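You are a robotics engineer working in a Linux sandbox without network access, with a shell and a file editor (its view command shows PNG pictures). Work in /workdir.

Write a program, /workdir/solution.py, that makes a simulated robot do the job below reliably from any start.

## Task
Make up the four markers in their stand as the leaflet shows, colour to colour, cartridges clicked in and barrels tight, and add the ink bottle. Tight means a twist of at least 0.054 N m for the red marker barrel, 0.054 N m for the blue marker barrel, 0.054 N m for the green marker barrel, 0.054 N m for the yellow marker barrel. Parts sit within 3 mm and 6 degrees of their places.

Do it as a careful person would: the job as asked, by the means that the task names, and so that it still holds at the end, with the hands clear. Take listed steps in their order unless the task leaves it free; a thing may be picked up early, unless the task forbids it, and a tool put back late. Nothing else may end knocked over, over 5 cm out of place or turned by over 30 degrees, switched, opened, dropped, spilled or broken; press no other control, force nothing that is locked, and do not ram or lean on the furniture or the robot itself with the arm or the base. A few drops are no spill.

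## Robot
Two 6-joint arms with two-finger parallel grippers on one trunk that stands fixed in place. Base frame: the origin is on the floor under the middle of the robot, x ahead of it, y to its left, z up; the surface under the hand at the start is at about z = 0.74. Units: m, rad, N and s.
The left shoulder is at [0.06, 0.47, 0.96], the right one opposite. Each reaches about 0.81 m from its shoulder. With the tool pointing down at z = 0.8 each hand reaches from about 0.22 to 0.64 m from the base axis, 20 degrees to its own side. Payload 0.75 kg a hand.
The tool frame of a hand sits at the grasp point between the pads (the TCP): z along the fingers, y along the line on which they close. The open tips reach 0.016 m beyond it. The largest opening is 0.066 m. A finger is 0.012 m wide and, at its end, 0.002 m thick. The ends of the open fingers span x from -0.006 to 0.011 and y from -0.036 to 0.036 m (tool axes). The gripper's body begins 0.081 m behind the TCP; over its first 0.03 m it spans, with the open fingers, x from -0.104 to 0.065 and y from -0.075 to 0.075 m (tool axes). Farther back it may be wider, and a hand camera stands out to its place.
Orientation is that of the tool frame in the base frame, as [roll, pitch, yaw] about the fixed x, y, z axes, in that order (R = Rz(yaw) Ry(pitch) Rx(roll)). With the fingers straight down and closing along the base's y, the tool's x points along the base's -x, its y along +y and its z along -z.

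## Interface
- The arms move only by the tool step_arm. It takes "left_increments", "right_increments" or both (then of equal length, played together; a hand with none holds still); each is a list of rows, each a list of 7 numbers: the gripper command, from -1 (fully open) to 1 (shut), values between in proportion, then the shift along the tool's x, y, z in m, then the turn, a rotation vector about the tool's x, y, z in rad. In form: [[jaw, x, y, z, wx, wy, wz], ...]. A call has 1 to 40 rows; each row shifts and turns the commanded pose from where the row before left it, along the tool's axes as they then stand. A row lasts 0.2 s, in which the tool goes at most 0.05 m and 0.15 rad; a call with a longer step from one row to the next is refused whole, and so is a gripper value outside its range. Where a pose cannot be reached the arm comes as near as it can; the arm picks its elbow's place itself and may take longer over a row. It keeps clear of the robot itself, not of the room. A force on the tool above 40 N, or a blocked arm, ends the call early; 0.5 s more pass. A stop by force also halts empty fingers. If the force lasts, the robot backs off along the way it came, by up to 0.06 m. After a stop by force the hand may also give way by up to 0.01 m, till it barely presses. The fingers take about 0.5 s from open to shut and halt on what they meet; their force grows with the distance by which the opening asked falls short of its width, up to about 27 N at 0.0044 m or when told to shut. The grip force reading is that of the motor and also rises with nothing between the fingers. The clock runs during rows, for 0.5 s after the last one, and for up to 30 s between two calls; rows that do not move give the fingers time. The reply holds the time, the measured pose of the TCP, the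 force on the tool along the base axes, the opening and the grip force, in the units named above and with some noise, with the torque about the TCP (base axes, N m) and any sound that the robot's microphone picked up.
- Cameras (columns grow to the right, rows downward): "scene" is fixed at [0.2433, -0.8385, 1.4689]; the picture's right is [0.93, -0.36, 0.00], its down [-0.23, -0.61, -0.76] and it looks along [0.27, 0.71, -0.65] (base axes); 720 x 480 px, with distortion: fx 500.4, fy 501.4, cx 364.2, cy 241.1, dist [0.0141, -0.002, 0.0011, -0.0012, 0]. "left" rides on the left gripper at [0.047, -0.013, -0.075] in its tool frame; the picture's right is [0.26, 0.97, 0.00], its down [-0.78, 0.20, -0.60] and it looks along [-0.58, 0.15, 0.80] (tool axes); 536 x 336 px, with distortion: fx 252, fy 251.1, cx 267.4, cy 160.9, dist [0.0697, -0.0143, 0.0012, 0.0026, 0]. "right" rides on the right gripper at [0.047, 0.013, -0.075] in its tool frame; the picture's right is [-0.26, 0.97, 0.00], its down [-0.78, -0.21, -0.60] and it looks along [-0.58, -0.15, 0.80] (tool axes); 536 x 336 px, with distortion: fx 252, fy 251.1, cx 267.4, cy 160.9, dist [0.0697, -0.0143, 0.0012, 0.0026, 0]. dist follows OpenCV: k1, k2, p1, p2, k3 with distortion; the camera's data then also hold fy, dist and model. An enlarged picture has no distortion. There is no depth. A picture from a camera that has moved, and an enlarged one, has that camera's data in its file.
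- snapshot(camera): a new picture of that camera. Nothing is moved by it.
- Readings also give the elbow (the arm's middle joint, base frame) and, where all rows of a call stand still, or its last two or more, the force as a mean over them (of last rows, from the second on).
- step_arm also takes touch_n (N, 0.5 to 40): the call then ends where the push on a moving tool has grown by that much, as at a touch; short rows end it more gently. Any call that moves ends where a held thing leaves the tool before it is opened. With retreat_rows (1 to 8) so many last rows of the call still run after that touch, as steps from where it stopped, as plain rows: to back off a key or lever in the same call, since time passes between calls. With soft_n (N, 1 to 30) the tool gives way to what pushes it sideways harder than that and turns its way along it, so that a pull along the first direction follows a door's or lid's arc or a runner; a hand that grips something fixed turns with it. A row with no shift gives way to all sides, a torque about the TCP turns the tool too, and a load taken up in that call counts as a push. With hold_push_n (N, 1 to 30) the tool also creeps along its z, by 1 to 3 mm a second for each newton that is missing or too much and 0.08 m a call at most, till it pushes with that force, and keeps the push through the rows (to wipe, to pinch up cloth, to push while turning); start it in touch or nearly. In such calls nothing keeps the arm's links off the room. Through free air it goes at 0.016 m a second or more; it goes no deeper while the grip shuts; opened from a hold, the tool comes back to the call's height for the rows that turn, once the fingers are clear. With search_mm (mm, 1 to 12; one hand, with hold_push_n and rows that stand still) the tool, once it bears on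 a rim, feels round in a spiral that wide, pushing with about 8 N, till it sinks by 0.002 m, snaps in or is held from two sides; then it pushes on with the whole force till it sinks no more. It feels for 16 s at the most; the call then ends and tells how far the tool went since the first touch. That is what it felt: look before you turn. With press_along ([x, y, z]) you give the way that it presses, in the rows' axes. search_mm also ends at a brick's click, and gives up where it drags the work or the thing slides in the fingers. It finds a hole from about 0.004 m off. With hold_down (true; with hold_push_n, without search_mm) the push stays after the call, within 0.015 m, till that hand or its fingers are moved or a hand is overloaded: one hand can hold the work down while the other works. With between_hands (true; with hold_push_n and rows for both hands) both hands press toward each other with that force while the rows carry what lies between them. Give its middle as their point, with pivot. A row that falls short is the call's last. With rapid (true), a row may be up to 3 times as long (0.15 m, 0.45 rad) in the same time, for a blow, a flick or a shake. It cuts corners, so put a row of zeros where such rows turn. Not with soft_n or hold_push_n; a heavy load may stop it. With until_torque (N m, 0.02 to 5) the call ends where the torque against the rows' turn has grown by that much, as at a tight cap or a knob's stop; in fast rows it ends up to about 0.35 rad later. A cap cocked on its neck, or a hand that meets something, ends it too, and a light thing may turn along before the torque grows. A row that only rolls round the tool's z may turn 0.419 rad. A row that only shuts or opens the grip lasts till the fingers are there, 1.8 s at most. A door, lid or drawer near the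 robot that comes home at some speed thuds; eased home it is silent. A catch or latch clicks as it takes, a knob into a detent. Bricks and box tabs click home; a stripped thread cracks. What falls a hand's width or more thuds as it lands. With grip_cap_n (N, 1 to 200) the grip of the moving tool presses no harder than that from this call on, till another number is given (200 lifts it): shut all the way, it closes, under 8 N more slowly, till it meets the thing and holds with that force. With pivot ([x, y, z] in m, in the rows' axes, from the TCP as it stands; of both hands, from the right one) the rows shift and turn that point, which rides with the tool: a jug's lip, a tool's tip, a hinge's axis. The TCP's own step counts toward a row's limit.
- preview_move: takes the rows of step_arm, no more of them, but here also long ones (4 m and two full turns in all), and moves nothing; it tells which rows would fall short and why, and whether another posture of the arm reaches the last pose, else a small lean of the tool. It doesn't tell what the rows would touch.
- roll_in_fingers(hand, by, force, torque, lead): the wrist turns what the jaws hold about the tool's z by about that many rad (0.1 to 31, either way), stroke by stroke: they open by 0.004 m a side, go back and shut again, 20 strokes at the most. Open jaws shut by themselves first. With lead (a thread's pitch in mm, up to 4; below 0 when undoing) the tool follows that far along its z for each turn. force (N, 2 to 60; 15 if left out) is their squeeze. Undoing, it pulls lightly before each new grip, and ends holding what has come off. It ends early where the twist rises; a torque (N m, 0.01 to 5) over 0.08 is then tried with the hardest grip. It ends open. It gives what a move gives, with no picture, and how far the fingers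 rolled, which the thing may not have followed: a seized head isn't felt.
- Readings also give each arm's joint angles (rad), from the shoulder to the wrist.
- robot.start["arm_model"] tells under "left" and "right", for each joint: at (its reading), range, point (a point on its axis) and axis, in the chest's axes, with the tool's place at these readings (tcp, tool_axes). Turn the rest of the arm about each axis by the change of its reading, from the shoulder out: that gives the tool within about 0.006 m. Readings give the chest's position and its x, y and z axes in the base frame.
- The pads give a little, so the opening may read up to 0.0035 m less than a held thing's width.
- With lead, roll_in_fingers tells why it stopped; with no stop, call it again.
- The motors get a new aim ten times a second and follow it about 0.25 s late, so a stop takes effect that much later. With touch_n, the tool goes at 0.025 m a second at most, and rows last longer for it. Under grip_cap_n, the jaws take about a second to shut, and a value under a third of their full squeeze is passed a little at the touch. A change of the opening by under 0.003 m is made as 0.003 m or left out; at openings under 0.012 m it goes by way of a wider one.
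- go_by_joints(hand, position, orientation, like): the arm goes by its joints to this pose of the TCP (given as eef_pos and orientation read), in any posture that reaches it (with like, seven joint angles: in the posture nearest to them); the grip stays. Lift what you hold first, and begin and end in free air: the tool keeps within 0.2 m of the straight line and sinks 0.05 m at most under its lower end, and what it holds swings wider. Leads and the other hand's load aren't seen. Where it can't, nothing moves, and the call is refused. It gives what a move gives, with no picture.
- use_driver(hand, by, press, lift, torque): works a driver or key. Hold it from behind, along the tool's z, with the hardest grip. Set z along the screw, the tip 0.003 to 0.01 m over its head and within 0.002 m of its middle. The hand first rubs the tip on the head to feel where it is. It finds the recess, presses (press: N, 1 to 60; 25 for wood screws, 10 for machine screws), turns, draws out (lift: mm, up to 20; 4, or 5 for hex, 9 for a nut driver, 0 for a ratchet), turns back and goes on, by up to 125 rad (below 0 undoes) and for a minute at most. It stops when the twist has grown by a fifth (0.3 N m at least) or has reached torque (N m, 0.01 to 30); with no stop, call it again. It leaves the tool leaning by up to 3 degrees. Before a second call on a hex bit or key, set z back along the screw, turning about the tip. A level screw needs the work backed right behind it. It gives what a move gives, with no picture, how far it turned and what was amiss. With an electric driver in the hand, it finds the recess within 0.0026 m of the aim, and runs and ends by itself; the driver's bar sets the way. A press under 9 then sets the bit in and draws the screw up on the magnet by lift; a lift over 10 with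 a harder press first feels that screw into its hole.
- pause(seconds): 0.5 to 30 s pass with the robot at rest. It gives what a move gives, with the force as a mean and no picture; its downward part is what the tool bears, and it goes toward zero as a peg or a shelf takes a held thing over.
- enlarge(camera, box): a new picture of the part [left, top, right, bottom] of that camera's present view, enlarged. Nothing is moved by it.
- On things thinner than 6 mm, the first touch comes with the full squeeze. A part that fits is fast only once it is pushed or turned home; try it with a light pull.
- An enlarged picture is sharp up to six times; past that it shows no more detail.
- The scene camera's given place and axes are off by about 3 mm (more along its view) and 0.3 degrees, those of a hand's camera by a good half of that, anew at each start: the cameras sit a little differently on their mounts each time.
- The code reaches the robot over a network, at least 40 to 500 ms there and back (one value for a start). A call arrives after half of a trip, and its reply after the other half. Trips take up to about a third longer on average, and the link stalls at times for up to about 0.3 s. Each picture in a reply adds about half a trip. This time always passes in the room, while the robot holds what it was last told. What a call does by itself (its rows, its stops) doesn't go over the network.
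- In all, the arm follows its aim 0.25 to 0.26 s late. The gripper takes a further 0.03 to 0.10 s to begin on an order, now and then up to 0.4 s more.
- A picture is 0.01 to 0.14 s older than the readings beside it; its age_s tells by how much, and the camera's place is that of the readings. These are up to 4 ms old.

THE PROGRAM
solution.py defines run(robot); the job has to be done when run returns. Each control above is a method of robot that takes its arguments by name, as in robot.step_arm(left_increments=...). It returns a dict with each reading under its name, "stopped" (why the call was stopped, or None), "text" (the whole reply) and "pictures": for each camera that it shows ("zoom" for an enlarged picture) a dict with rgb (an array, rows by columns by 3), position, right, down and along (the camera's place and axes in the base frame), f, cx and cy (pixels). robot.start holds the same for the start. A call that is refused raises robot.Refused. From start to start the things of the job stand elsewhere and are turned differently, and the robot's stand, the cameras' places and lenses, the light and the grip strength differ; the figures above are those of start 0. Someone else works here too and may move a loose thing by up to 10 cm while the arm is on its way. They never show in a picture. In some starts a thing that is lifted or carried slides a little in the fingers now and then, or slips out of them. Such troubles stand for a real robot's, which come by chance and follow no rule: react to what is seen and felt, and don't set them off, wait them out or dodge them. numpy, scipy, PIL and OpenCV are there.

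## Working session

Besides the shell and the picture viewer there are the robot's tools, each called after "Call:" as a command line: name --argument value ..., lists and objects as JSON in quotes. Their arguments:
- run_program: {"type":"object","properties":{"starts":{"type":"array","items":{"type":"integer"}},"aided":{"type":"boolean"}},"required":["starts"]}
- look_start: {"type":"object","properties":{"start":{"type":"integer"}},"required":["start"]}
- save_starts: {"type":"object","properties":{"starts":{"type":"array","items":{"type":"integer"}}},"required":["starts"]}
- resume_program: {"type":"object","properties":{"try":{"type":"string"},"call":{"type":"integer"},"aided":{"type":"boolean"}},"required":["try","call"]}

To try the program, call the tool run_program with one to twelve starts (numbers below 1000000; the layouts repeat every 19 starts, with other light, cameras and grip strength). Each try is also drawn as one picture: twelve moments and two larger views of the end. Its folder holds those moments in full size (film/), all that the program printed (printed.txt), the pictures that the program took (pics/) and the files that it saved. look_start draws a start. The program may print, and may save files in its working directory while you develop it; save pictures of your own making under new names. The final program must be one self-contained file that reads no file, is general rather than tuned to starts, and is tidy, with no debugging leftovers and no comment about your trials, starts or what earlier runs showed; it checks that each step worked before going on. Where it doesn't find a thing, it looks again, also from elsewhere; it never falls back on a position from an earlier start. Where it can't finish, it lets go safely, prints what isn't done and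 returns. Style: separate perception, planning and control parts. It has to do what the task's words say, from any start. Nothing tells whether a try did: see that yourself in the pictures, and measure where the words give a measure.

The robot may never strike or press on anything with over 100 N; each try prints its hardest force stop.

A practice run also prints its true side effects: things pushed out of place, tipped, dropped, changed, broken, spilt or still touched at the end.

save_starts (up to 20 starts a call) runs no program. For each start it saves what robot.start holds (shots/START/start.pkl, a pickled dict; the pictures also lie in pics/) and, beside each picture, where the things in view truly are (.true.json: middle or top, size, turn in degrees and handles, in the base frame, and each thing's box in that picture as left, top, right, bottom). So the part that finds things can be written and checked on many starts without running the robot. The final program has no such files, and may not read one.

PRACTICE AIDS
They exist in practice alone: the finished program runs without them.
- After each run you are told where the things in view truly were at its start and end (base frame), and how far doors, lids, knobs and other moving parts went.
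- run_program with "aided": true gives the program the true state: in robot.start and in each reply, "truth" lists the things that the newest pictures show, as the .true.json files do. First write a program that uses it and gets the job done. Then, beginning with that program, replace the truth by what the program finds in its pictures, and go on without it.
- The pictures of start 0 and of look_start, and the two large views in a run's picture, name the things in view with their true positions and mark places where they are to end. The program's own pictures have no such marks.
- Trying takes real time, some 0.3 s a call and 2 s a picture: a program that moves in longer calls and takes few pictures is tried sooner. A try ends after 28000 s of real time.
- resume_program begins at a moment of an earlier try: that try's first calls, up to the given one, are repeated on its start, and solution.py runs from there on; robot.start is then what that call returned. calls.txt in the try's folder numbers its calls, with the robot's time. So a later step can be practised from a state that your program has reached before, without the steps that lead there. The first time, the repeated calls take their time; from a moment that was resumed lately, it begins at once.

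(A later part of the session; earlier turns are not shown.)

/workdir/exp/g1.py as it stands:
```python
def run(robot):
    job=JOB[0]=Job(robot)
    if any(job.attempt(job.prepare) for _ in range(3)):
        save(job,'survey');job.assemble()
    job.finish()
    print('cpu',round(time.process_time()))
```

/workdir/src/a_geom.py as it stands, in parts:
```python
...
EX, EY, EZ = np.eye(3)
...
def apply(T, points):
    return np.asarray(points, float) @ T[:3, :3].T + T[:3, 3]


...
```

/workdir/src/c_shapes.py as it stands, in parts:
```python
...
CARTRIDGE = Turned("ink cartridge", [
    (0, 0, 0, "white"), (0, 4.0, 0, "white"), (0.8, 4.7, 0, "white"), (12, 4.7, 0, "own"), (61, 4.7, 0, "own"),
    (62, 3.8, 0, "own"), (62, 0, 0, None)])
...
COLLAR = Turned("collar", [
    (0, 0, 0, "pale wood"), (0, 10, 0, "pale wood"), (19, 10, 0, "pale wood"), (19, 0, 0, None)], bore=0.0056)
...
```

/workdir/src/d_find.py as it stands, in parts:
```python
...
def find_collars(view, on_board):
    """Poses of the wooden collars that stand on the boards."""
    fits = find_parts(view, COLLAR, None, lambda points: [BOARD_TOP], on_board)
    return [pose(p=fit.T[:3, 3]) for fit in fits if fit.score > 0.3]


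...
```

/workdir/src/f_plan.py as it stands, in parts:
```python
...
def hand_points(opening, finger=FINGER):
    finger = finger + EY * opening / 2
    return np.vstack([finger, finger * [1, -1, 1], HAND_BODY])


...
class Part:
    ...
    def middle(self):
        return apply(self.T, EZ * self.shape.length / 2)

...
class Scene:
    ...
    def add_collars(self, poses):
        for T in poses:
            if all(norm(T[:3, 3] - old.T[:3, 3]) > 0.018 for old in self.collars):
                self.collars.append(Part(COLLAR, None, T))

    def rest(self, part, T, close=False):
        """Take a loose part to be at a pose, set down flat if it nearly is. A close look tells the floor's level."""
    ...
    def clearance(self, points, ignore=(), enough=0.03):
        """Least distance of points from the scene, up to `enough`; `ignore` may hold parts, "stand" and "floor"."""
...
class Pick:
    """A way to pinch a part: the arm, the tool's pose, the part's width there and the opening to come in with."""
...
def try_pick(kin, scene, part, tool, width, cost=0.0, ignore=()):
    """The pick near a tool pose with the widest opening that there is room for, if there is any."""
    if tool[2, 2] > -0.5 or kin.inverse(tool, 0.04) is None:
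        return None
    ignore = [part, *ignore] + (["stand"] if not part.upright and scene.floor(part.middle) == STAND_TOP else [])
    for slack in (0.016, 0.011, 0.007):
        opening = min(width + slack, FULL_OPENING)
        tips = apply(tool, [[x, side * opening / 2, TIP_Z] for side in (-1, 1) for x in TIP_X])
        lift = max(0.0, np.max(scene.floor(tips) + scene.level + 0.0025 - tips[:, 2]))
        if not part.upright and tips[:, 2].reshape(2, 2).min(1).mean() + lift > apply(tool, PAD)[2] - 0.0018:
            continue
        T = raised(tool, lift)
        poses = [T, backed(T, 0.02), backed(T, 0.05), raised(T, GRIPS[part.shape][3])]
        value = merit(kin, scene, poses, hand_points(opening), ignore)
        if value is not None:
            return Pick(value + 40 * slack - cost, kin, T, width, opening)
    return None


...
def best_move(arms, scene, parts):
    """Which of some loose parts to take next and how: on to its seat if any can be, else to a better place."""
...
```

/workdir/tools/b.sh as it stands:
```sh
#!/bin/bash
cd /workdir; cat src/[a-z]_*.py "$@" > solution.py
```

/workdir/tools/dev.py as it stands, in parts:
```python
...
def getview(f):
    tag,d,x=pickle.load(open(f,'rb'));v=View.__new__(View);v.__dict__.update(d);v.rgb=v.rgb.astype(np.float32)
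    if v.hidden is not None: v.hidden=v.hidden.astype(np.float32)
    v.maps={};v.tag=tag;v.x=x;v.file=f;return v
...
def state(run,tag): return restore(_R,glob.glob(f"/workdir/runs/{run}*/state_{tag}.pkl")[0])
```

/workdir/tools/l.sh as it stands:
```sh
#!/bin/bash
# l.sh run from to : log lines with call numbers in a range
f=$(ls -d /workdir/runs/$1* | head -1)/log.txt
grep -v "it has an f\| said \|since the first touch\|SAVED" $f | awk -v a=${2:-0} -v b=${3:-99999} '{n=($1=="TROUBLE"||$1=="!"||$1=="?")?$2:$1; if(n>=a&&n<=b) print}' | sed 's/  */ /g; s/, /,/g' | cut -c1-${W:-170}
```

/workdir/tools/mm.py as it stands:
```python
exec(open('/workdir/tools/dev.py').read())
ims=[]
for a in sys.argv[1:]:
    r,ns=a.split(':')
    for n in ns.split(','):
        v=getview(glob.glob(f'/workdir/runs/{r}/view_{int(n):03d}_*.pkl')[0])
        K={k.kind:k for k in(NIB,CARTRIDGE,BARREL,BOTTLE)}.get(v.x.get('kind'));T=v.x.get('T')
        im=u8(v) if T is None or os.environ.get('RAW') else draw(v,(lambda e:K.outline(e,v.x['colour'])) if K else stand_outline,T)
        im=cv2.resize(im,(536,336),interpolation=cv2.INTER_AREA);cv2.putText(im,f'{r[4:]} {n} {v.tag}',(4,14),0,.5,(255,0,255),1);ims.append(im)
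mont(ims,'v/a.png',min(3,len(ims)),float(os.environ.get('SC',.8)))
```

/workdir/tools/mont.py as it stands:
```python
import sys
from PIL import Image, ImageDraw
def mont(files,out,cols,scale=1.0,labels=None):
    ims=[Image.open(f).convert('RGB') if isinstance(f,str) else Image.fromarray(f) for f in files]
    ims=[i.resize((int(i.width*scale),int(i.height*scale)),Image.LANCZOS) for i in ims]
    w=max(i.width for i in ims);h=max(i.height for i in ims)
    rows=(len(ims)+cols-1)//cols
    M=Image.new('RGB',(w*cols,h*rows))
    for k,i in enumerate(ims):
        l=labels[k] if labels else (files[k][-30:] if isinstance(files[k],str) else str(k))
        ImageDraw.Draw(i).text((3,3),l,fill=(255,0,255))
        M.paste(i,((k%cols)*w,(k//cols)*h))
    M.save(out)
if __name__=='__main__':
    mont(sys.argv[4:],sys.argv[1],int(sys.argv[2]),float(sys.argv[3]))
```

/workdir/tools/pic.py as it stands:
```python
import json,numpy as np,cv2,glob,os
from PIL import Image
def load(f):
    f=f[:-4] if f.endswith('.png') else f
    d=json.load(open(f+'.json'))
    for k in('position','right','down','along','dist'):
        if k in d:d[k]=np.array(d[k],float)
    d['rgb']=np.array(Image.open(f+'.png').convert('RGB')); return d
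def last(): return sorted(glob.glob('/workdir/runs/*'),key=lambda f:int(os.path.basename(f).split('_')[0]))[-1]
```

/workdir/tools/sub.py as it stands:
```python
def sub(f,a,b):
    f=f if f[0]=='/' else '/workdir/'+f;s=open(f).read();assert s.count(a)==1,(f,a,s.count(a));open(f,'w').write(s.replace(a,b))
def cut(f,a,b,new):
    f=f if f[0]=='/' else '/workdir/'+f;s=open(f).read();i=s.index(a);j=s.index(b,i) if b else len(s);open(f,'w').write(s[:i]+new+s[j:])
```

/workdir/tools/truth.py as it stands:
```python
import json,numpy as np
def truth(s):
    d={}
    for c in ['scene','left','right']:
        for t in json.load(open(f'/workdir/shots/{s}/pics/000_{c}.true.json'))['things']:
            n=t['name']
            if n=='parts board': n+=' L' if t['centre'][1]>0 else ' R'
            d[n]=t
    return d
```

View /workdir/v/a.png

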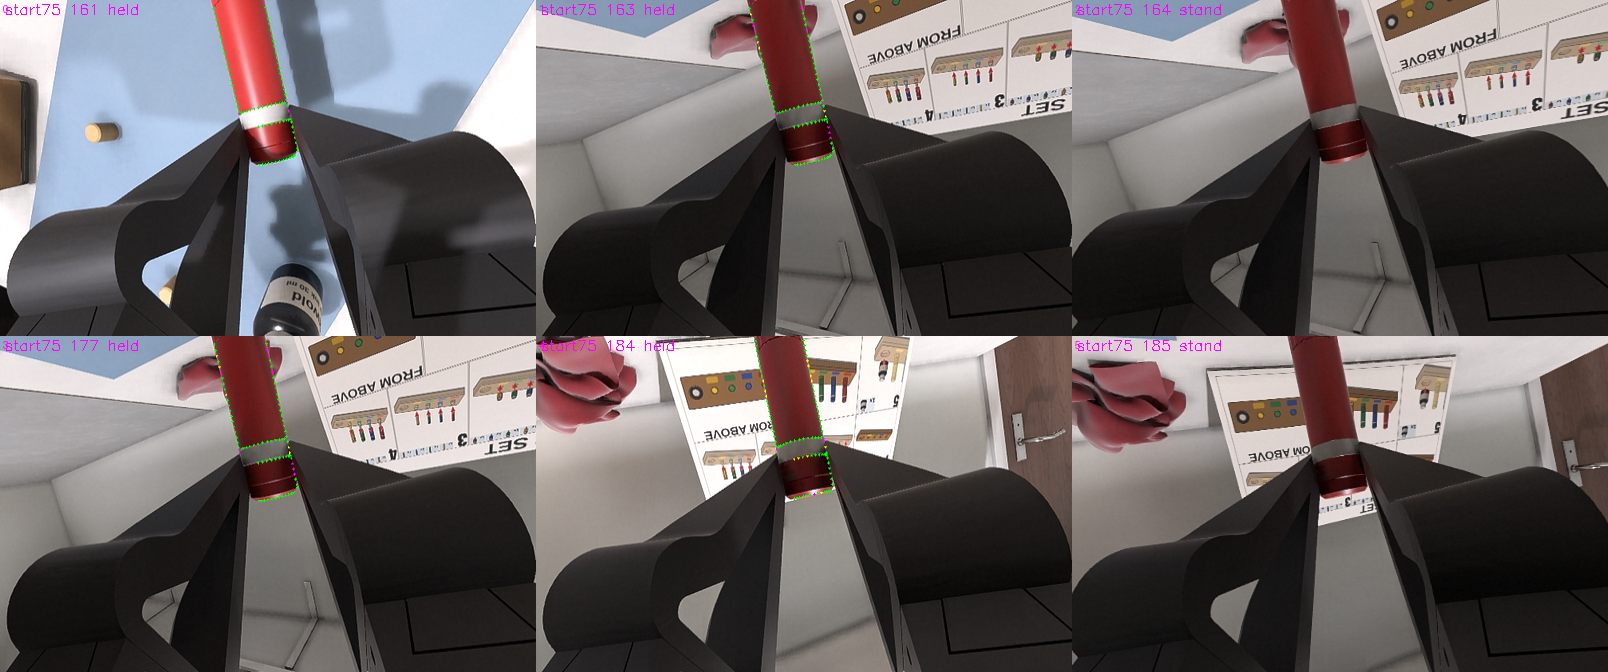

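```bash
cd /workdir && W=190 tools/l.sh 057_start71 370 425; W=190 tools/l.sh 057_start71 636 720;  SC=1 python3 tools/mm.py 057_start71:77,78,79,109,110,111
```

```text
 370 seat v74 ([-0.4,0.1,-0.2,-0.5,-0.5,1.3],0.75,54) 
370 done red nib unit 573.1 cpu 59
 373 inspect v75 ([-0.3,-3.6,-1.7,1.0,0.3,0.0],0.93,55) 
373 pick red ink cartridge L merit 1.96 tilt 25 open 25 580.2
 379 take l [0.2,0.3,-0.2] lag [1,-20,11,-2,-6,2] w 0.0254
 380 shut l [0.2,0.3,-0.1] lag [1,-20,11,-2,-6,2] w 0.0081
 381 lifted l [0.8,-0.6,-0.6] lag [1,-22,-3,-5,1,5] w 0.0081
 382 held v76 ([0.4,1.8,1.1,0.4,0.1,-0.0],0.92,85) 
 398 board [0.4105 0.3392 0.1267] [0.4102 0.3397 0.1247]
 402 stock red ink cartridge 0.7 [0.516 0.446 0.751] lying None
 405 inspect v79 ([8.8,0.0,-7.0,-0.1,-0.3,-0.0],0.94,107) 
405 pick red ink cartridge L merit 2.2 tilt 20 open 25 629.5
 413 take l [-0.1,0.5,0.6] lag [0,15,16,-7,-12,3] w 0.0259
 414 shut l [0.7,0.7,0.5] lag [0,15,16,-4,-9,0] w 0.0
 415 lifted l [0.7,-0.8,0.3] lag [-1,-19,-4,1,4,-8] w 0.0
TROUBLE 415 trouble Trouble("the red ink cartridge isn't in the fingers") ['advance','fetch','check_held']
 421 locate v80 ([1.6,1.5,1.2,2.6,-0.1,0.1],0.98,319) ('',array([ 0.4382,-0.1104,0.0684]))
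 637 board [0.4193 0.3466 0.0761] [0.4102 0.3397 0.1247]
 641 stock red ink cartridge 0.47 [0.558 0.36 0.75 ] lying None
 644 inspect v115 ([1.7,-0.4,2.8,-0.7,-0.7,-0.0],0.93,105) 
644 pick red ink cartridge L merit 2.2 tilt 20 open 25 982.6
 652 take l [1.2,0.2,0.7] lag [-1,22,-4,1,-7,0] w 0.0259
 653 shut l [2.0,-0.1,0.6] lag [0,20,-2,-6,-5,3] w 0.0081
 654 lifted l [0.7,-1.1,1.3] lag [-1,-18,-9,1,7,-3] w 0.0081
 655 held v116 ([-0.8,3.1,-1.7,0.0,0.5,-0.0],0.9,71) 
 657 held v117 ([0.1,0.1,-0.1,0.1,-0.0,0.0],0.81,64) 
 661 meet v118 ([1.7,-1.4,1.6,-1.0,-0.3,0.0],0.93,63) 
 663 meet v119 ([-0.2,0.3,0.7,-0.3,0.0,-0.0],0.94,62) 
 667 received r [-1.2,1.0,0.1] lag [0,17,-8,-4,-2,4] w 0.0081
 670 held v120 ([-1.6,0.4,-1.6,0.1,0.2,-0.0],0.78,63) 
 673 stand v121 ([-0.1,-0.3,1.2,0.0,0.2,-0.5],0.94,162) 
 675 held v122 ([-0.3,-0.8,-2.5,1.7,-0.2,0.0],0.74,61) 
 677 stand v123 ([0.2,-0.7,-0.5,-0.0,0.1,0.1],0.96,135) 
 687 probe r [-0.3,-0.0,2.1] lag [0,22,8,-5,-6,6] w 0.0081
 692 stand v124 ([-0.5,0.3,1.0,0.0,0.2,0.1],0.95,190) 
 693 seat v125 ([-0.4,-1.6,-0.4,-0.4,-0.4,0.0],0.79,68) 
 696 stand v126 ([0.2,-0.4,0.4,0.1,0.2,0.0],0.97,135) 
 702 above r [-0.2,-0.6,-1.2] lag [1,18,6,-2,-3,4] w 0.0213
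 704 push 6 r [-0.4,-1.0,-1.9] lag [0,28,14,-6,1,0] w 0.0081
 705 push 10 r [-0.6,-1.1,-2.0] lag [0,35,18,-8,1,0] w 0.0081
 ! 706 heard snap
 706 push 14 r [-1.3,-2.2,-3.1] lag [-2,42,20,-3,1,-4] w 0.0081
709 done red ink cartridge 1067.3 cpu 89
 712 inspect v127 ([-1.2,1.2,0.8,-0.3,-0.2,-0.0],0.89,131) 
712 pick red marker barrel R merit 2.64 tilt 0 open 35 1072.5
 720 take r [-0.6,-0.6,0.2] lag [-3,20,4,8,-4,-8] w 0.0351
```

View /workdir/v/a.png

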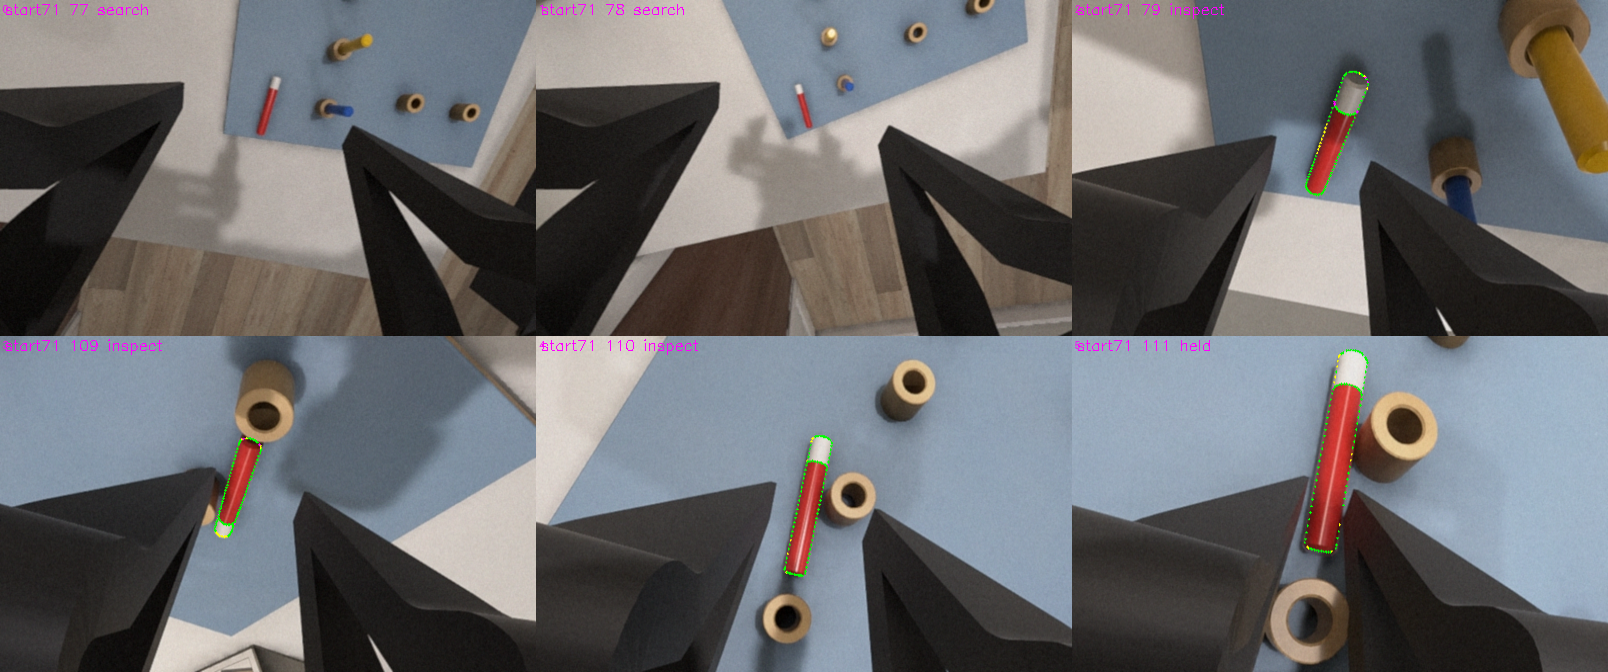

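```bash
cd /workdir && cat > tools/t37.py <<'E'
exec(open('/workdir/tools/dev.py').read())
for n in (79,109,110,115):
    v=getview(glob.glob(f'/workdir/runs/057_start71/view_{n:03d}_*.pkl')[0])
    for k in('prior','T'):
        T=v.x[k];print(n,k,apply(T,EZ*.035).round(4),'axis',T[:3,2].round(3),'eye',v.frame[:3,3].round(3))
job=state('057_start71','yellow_ink_cartridge');sc=job.scene;p=sc.parts[CARTRIDGE,'red']
v=getview(glob.glob(f'/workdir/runs/057_start71/view_110_*.pkl')[0])
sc.rest(p,v.x['T'],True);sc.add_collars(find_collars(v,sc.on_board))
print(p.middle,sc.level,[c.middle.round(3).tolist() for c in sc.collars],COLLAR.cylinders)
pk=best_move(job.arms,sc,[p])[1]
print(pk.merit,pk.tool,pk.opening,pk.width)
for w in (pk.opening,0.017,pk.width): print(w,sc.clearance(apply(pk.tool,hand_points(w)),[p,'floor']))
E
python3 tools/t37.py
```

```text
79 prior [0.5159 0.4503 0.751 ] axis [-0.007  1.    -0.   ] eye [0.529 0.335 0.87 ]
79 T [0.5073 0.4432 0.7511] axis [-0.001  1.     0.002] eye [0.529 0.335 0.87 ]
109 prior [0.4736 0.3895 0.7516] axis [ 0.425 -0.905  0.   ] eye [0.417 0.489 0.87 ]
109 T [0.4779 0.3836 0.7495] axis [-0.406  0.914  0.029] eye [0.417 0.489 0.87 ]
110 prior [0.4779 0.3836 0.7516] axis [-0.406  0.914  0.   ] eye [0.47  0.432 0.924]
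110 T [0.4747 0.3877 0.7503] axis [-0.402  0.915 -0.022] eye [0.47  0.432 0.924]
115 prior [0.5619 0.3606 0.7504] axis [0.989 0.145 0.   ] eye [0.449 0.332 0.871]
115 T [0.5644 0.3622 0.7504] axis [0.991 0.134 0.013] eye [0.449 0.332 0.871]
[0.4763 0.3841 0.7504] -0.002333516420473747 [[0.318, -0.341, 0.757], [0.38, 0.251, 0.755], [0.311, 0.242, 0.755], [0.363, 0.4, 0.757], [0.464, 0.368, 0.756], [0.457, 0.428, 0.756], [0.469, 0.313, 0.756], [0.478, 0.254, 0.756], [0.293, 0.392, 0.756]] [[0.    0.019 0.01 ]]
0.19901699437494136 [[ 0.3083 -0.9154  0.2587  0.4631]
 [-0.7012 -0.4025 -0.5884  0.414 ]
 [ 0.6428 -0.     -0.766   0.7626]
 [ 0.      0.      0.      1.    ]] 0.0254 0.0094
0.0254 0.003577671527865603
0.017 -0.00040708822657885106
0.0094 -0.003763975115920492
```

```bash
cd /workdir && python3 - <<'E'
exec(open('/workdir/tools/sub.py').read())
sub('src/f_plan.py','''        if value is not None:
            return Pick(value + 40 * slack - cost, kin, T, width, opening)
''','''        if value is not None and scene.clearance(apply(T, hand_points(width)), [*ignore, "floor"]) > 0:
            return Pick(value + 40 * slack - cost, kin, T, width, opening)
''')
sub('src/f_plan.py','''"""The pick near a tool pose with the widest opening that there is room for, if there is any."""''','''"""The pick near a tool pose with the widest opening that there is room for, if the fingers can shut there."""''')
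E
sed -i 's/^print(pk.merit,pk.tool/print(pk and pk.leave);print(pk.merit,pk.tool/' tools/t37.py; python3 tools/t37.py | tail -14; W=190 tools/l.sh 057_start74 300 480;  W=190 tools/l.sh 057_start74 700 800
```

```text
115 prior [0.5619 0.3606 0.7504] axis [0.989 0.145 0.   ] eye [0.449 0.332 0.871]
115 T [0.5644 0.3622 0.7504] axis [0.991 0.134 0.013] eye [0.449 0.332 0.871]
[0.4763 0.3841 0.7504] -0.002333516420473747 [[0.318, -0.341, 0.757], [0.38, 0.251, 0.755], [0.311, 0.242, 0.755], [0.363, 0.4, 0.757], [0.464, 0.368, 0.756], [0.457, 0.428, 0.756], [0.469, 0.313, 0.756], [0.478, 0.254, 0.756], [0.293, 0.392, 0.756]] [[0.    0.019 0.01 ]]
[[-0.9154  0.001  -0.4025  0.538 ]
 [-0.4025  0.0004  0.9154  0.356 ]
 [ 0.0011  1.     -0.      0.7504]
 [ 0.      0.      0.      1.    ]]
2.0490169943749414 [[ 0.4025 -0.9154  0.      0.4688]
 [-0.9154 -0.4025 -0.      0.401 ]
 [ 0.     -0.     -1.      0.7656]
 [ 0.      0.      0.      1.    ]] 0.0254 0.0094
0.0254 0.006182445332964101
0.017 0.006185706976160348
0.0094 0.006540788806776608
 303 meet v59 ([-0.0,-1.5,-0.5,-1.8,-0.4,-0.4],0.92,71) 
 305 meet v60 ([-0.4,-0.1,-0.5,-0.0,-0.1,0.1],0.93,73) 
 308 received r [-0.3,-0.5,-0.5] lag [2,23,-3,-1,-4,-1] w 0.0152
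 311 held v61 ([-1.5,-1.5,-0.2,-1.3,-0.4,0.5],0.86,97) 
 314 stand v62 ([-0.3,1.5,-0.7,0.3,-0.3,0.4],0.98,282) 
 316 held v63 ([-0.0,0.1,0.0,0.2,0.1,0.1],0.83,96) 
 318 stand v64 ([-0.6,-0.3,0.4,-0.1,-0.0,0.0],1.0,99) 
 331 probe r [0.3,1.3,11.4] lag [-2,44,8,-9,-14,-2] w 0.0152
 333 held v65 ([0.1,-0.2,0.1,-0.4,-0.2,-0.3],0.82,94) 
 335 stand v66 ([-0.5,-0.3,0.4,-0.1,-0.0,-0.1],1.0,91) 
 344 probe r [0.8,0.6,11.5] lag [4,42,7,-4,-17,-2] w 0.0153
 346 held v67 ([-0.2,-0.3,0.1,-0.4,0.3,-0.0],0.82,94) 
 348 stand v68 ([-0.4,-0.2,0.3,-0.1,-0.0,-0.0],1.0,95) 
 358 probe r [0.4,-0.3,11.9] lag [0,46,3,1,-25,-7] w 0.0153
 360 held v69 ([-0.3,-0.2,0.1,-0.3,0.5,0.3],0.79,88) 
 362 stand v70 ([-0.4,-0.0,0.3,-0.1,-0.0,-0.1],1.0,95) 
 374 probe r [0.2,0.3,11.5] lag [4,42,10,2,-25,0] w 0.0153
 376 held v71 ([-0.0,0.1,-0.0,0.2,-0.0,-0.3],0.81,91) 
 378 stand v72 ([-0.6,-0.2,0.1,-0.1,-0.0,-0.0],1.0,94) 
 390 probe r [0.9,1.9,12.0] lag [0,42,8,-4,-10,-3] w 0.0153
 392 held v73 ([0.1,0.2,0.0,0.3,-0.1,-0.0],0.8,93) 
 394 stand v74 ([-0.4,0.0,0.2,-0.1,-0.1,-0.0],1.0,95) 
 409 probe r [-0.2,0.3,11.4] lag [-3,43,5,-2,-35,-2] w 0.0153
 411 held v75 ([-0.5,-0.2,0.0,-0.3,0.6,0.3],0.83,95) 
 413 stand v76 ([-0.5,-0.2,0.2,-0.1,-0.0,-0.0],1.0,94) 
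 425 probe r [0.6,1.7,11.6] lag [1,40,10,-7,-9,5] w 0.0152
 427 held v77 ([0.0,0.1,0.1,0.2,0.0,-0.3],0.84,93) 
 429 stand v78 ([-0.3,-0.2,0.2,-0.1,-0.0,-0.0],1.0,98) 
 441 probe r [0.9,0.4,11.7] lag [3,40,4,1,-21,0] w 0.0153
TROUBLE 442 trouble Trouble("the blue nib unit didn't go in") ['advance','_once','deliver','insert']
 447 locate v79 ([0.9,0.4,1.2,0.5,-0.3,-0.0],0.99,204) ('',array([ 0.4392,-0.0958,0.0844]))
 449 stand v80 ([-0.5,0.1,-0.7,0.1,-0.1,0.3],0.88,109) 
 451 held v81 ([-0.6,0.9,-2.0,1.2,0.8,0.1],0.8,91) 
 453 stand v82 ([-0.2,-0.7,-0.2,-0.0,-0.2,-0.1],0.94,119) 
 464 probe r [-0.0,-0.9,0.8] lag [5,26,3,4,-6,6] w 0.0152
 469 stand v83 ([0.2,0.1,-1.1,-0.0,-0.2,-0.1],0.95,181) 
 470 seat v84 ([0.0,-0.3,-0.2,-0.2,-0.0,0.3],0.94,86) 
470 done blue nib unit 856.9 cpu 64
 474 inspect v85 ([1.0,-0.7,-0.3,0.4,0.0,1.5],0.93,151) 
474 pick red nib unit L merit 1.22 tilt 31 open 26 869.3
 704 take l [0.6,-0.9,0.9] lag [0,-24,-3,-4,2,-4] w 0.025
 705 shut l [0.5,-0.9,1.4] lag [0,-24,-2,-4,0,0] w 0.0081
 706 lifted l [-0.4,-0.1,-0.2] lag [0,-22,-4,-3,6,3] w 0.0081
 707 held v121 ([0.5,-1.3,0.2,0.3,-0.1,0.0],0.96,71) 
 709 stand v122 ([0.3,-0.7,-0.7,-0.0,0.1,-0.1],0.98,156) 
 711 held v123 ([0.1,0.0,-0.2,0.8,-0.0,0.0],0.97,71) 
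 713 stand v124 ([-0.8,-0.1,0.5,0.0,-0.0,0.1],0.96,72) 
 718 probe l [-0.5,0.3,1.5] lag [1,22,7,-3,-15,1] w 0.0081
 723 stand v125 ([1.2,-0.3,-1.3,0.0,0.1,-0.1],0.93,184) 
 724 seat v126 ([0.2,-0.2,0.7,2.1,1.4,0.0],0.98,84) 
 728 stand v127 ([-1.0,1.3,-0.7,0.1,-0.4,0.1],0.98,285) 
 732 above r [0.2,-0.6,-1.1] lag [-5,23,11,8,-8,-4] w 0.0211
 734 push 6 r [-0.6,-0.6,-4.0] lag [0,37,16,0,-1,0] w 0.0082
 735 push 10 r [-1.3,-0.8,-4.1] lag [0,49,14,1,3,0] w 0.0082
 ! 736 heard snap
 736 push 14 r [-2.4,-1.9,-5.1] lag [1,63,6,6,12,1] w 0.0082
739 done yellow ink cartridge 1324.5 cpu 89
TROUBLE 739 trouble Trouble('there is no way to take the red ink cartridge') ['advance','fetch']
 745 locate v128 ([0.1,-0.1,0.2,3.0,-0.4,0.0],0.99,307) ('',array([ 0.4389,-0.0957,0.0848]))
 751 stock red ink cartridge 0.54 [0.487 0.532 0.745] lying None
 754 inspect v131 ([0.1,0.4,0.4,0.8,-0.4,-0.0],0.87,98) 
754 pick red ink cartridge L merit 2.2 tilt 20 open 25 1359.7
 762 take l [1.4,0.5,-0.7] lag [0,17,5,-15,-10,9] w 0.0257
 763 shut l [2.7,0.5,-0.3] lag [0,18,4,-9,-3,1] w 0.0082
 764 lifted l [0.5,-0.3,0.5] lag [2,-20,-6,-2,7,-1] w 0.0082
 765 held v132 ([-2.8,0.4,1.4,0.5,0.5,-0.0],0.89,67) 
 767 held v133 ([-0.0,-0.8,-0.8,0.1,-0.0,0.0],0.84,63) 
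 771 meet v134 ([0.3,-2.0,-2.4,-0.9,0.1,-0.0],0.93,68) 
 773 meet v135 ([-0.1,-0.5,-0.8,-0.0,0.1,-0.0],0.97,70) 
 780 received r [-0.1,0.6,-2.4] lag [5,22,-8,-7,-3,10] w 0.0083
 783 held v136 ([0.4,-2.7,-1.4,-0.2,0.4,0.0],0.79,66) 
 786 stand v137 ([-0.5,0.6,0.3,0.0,0.2,-0.5],0.96,156) 
 788 held v138 ([0.2,-0.7,-2.1,1.3,-0.6,0.0],0.75,62) 
 790 stand v139 ([0.2,-1.1,-0.9,0.1,0.2,0.0],0.97,138) 
```

```bash
cd /workdir && tools/b.sh exp/base3.py exp/g1.py && python3 -c "import ast;ast.parse(open('solution.py').read())" && cp -r src src_058
```

```text
(no output)
```

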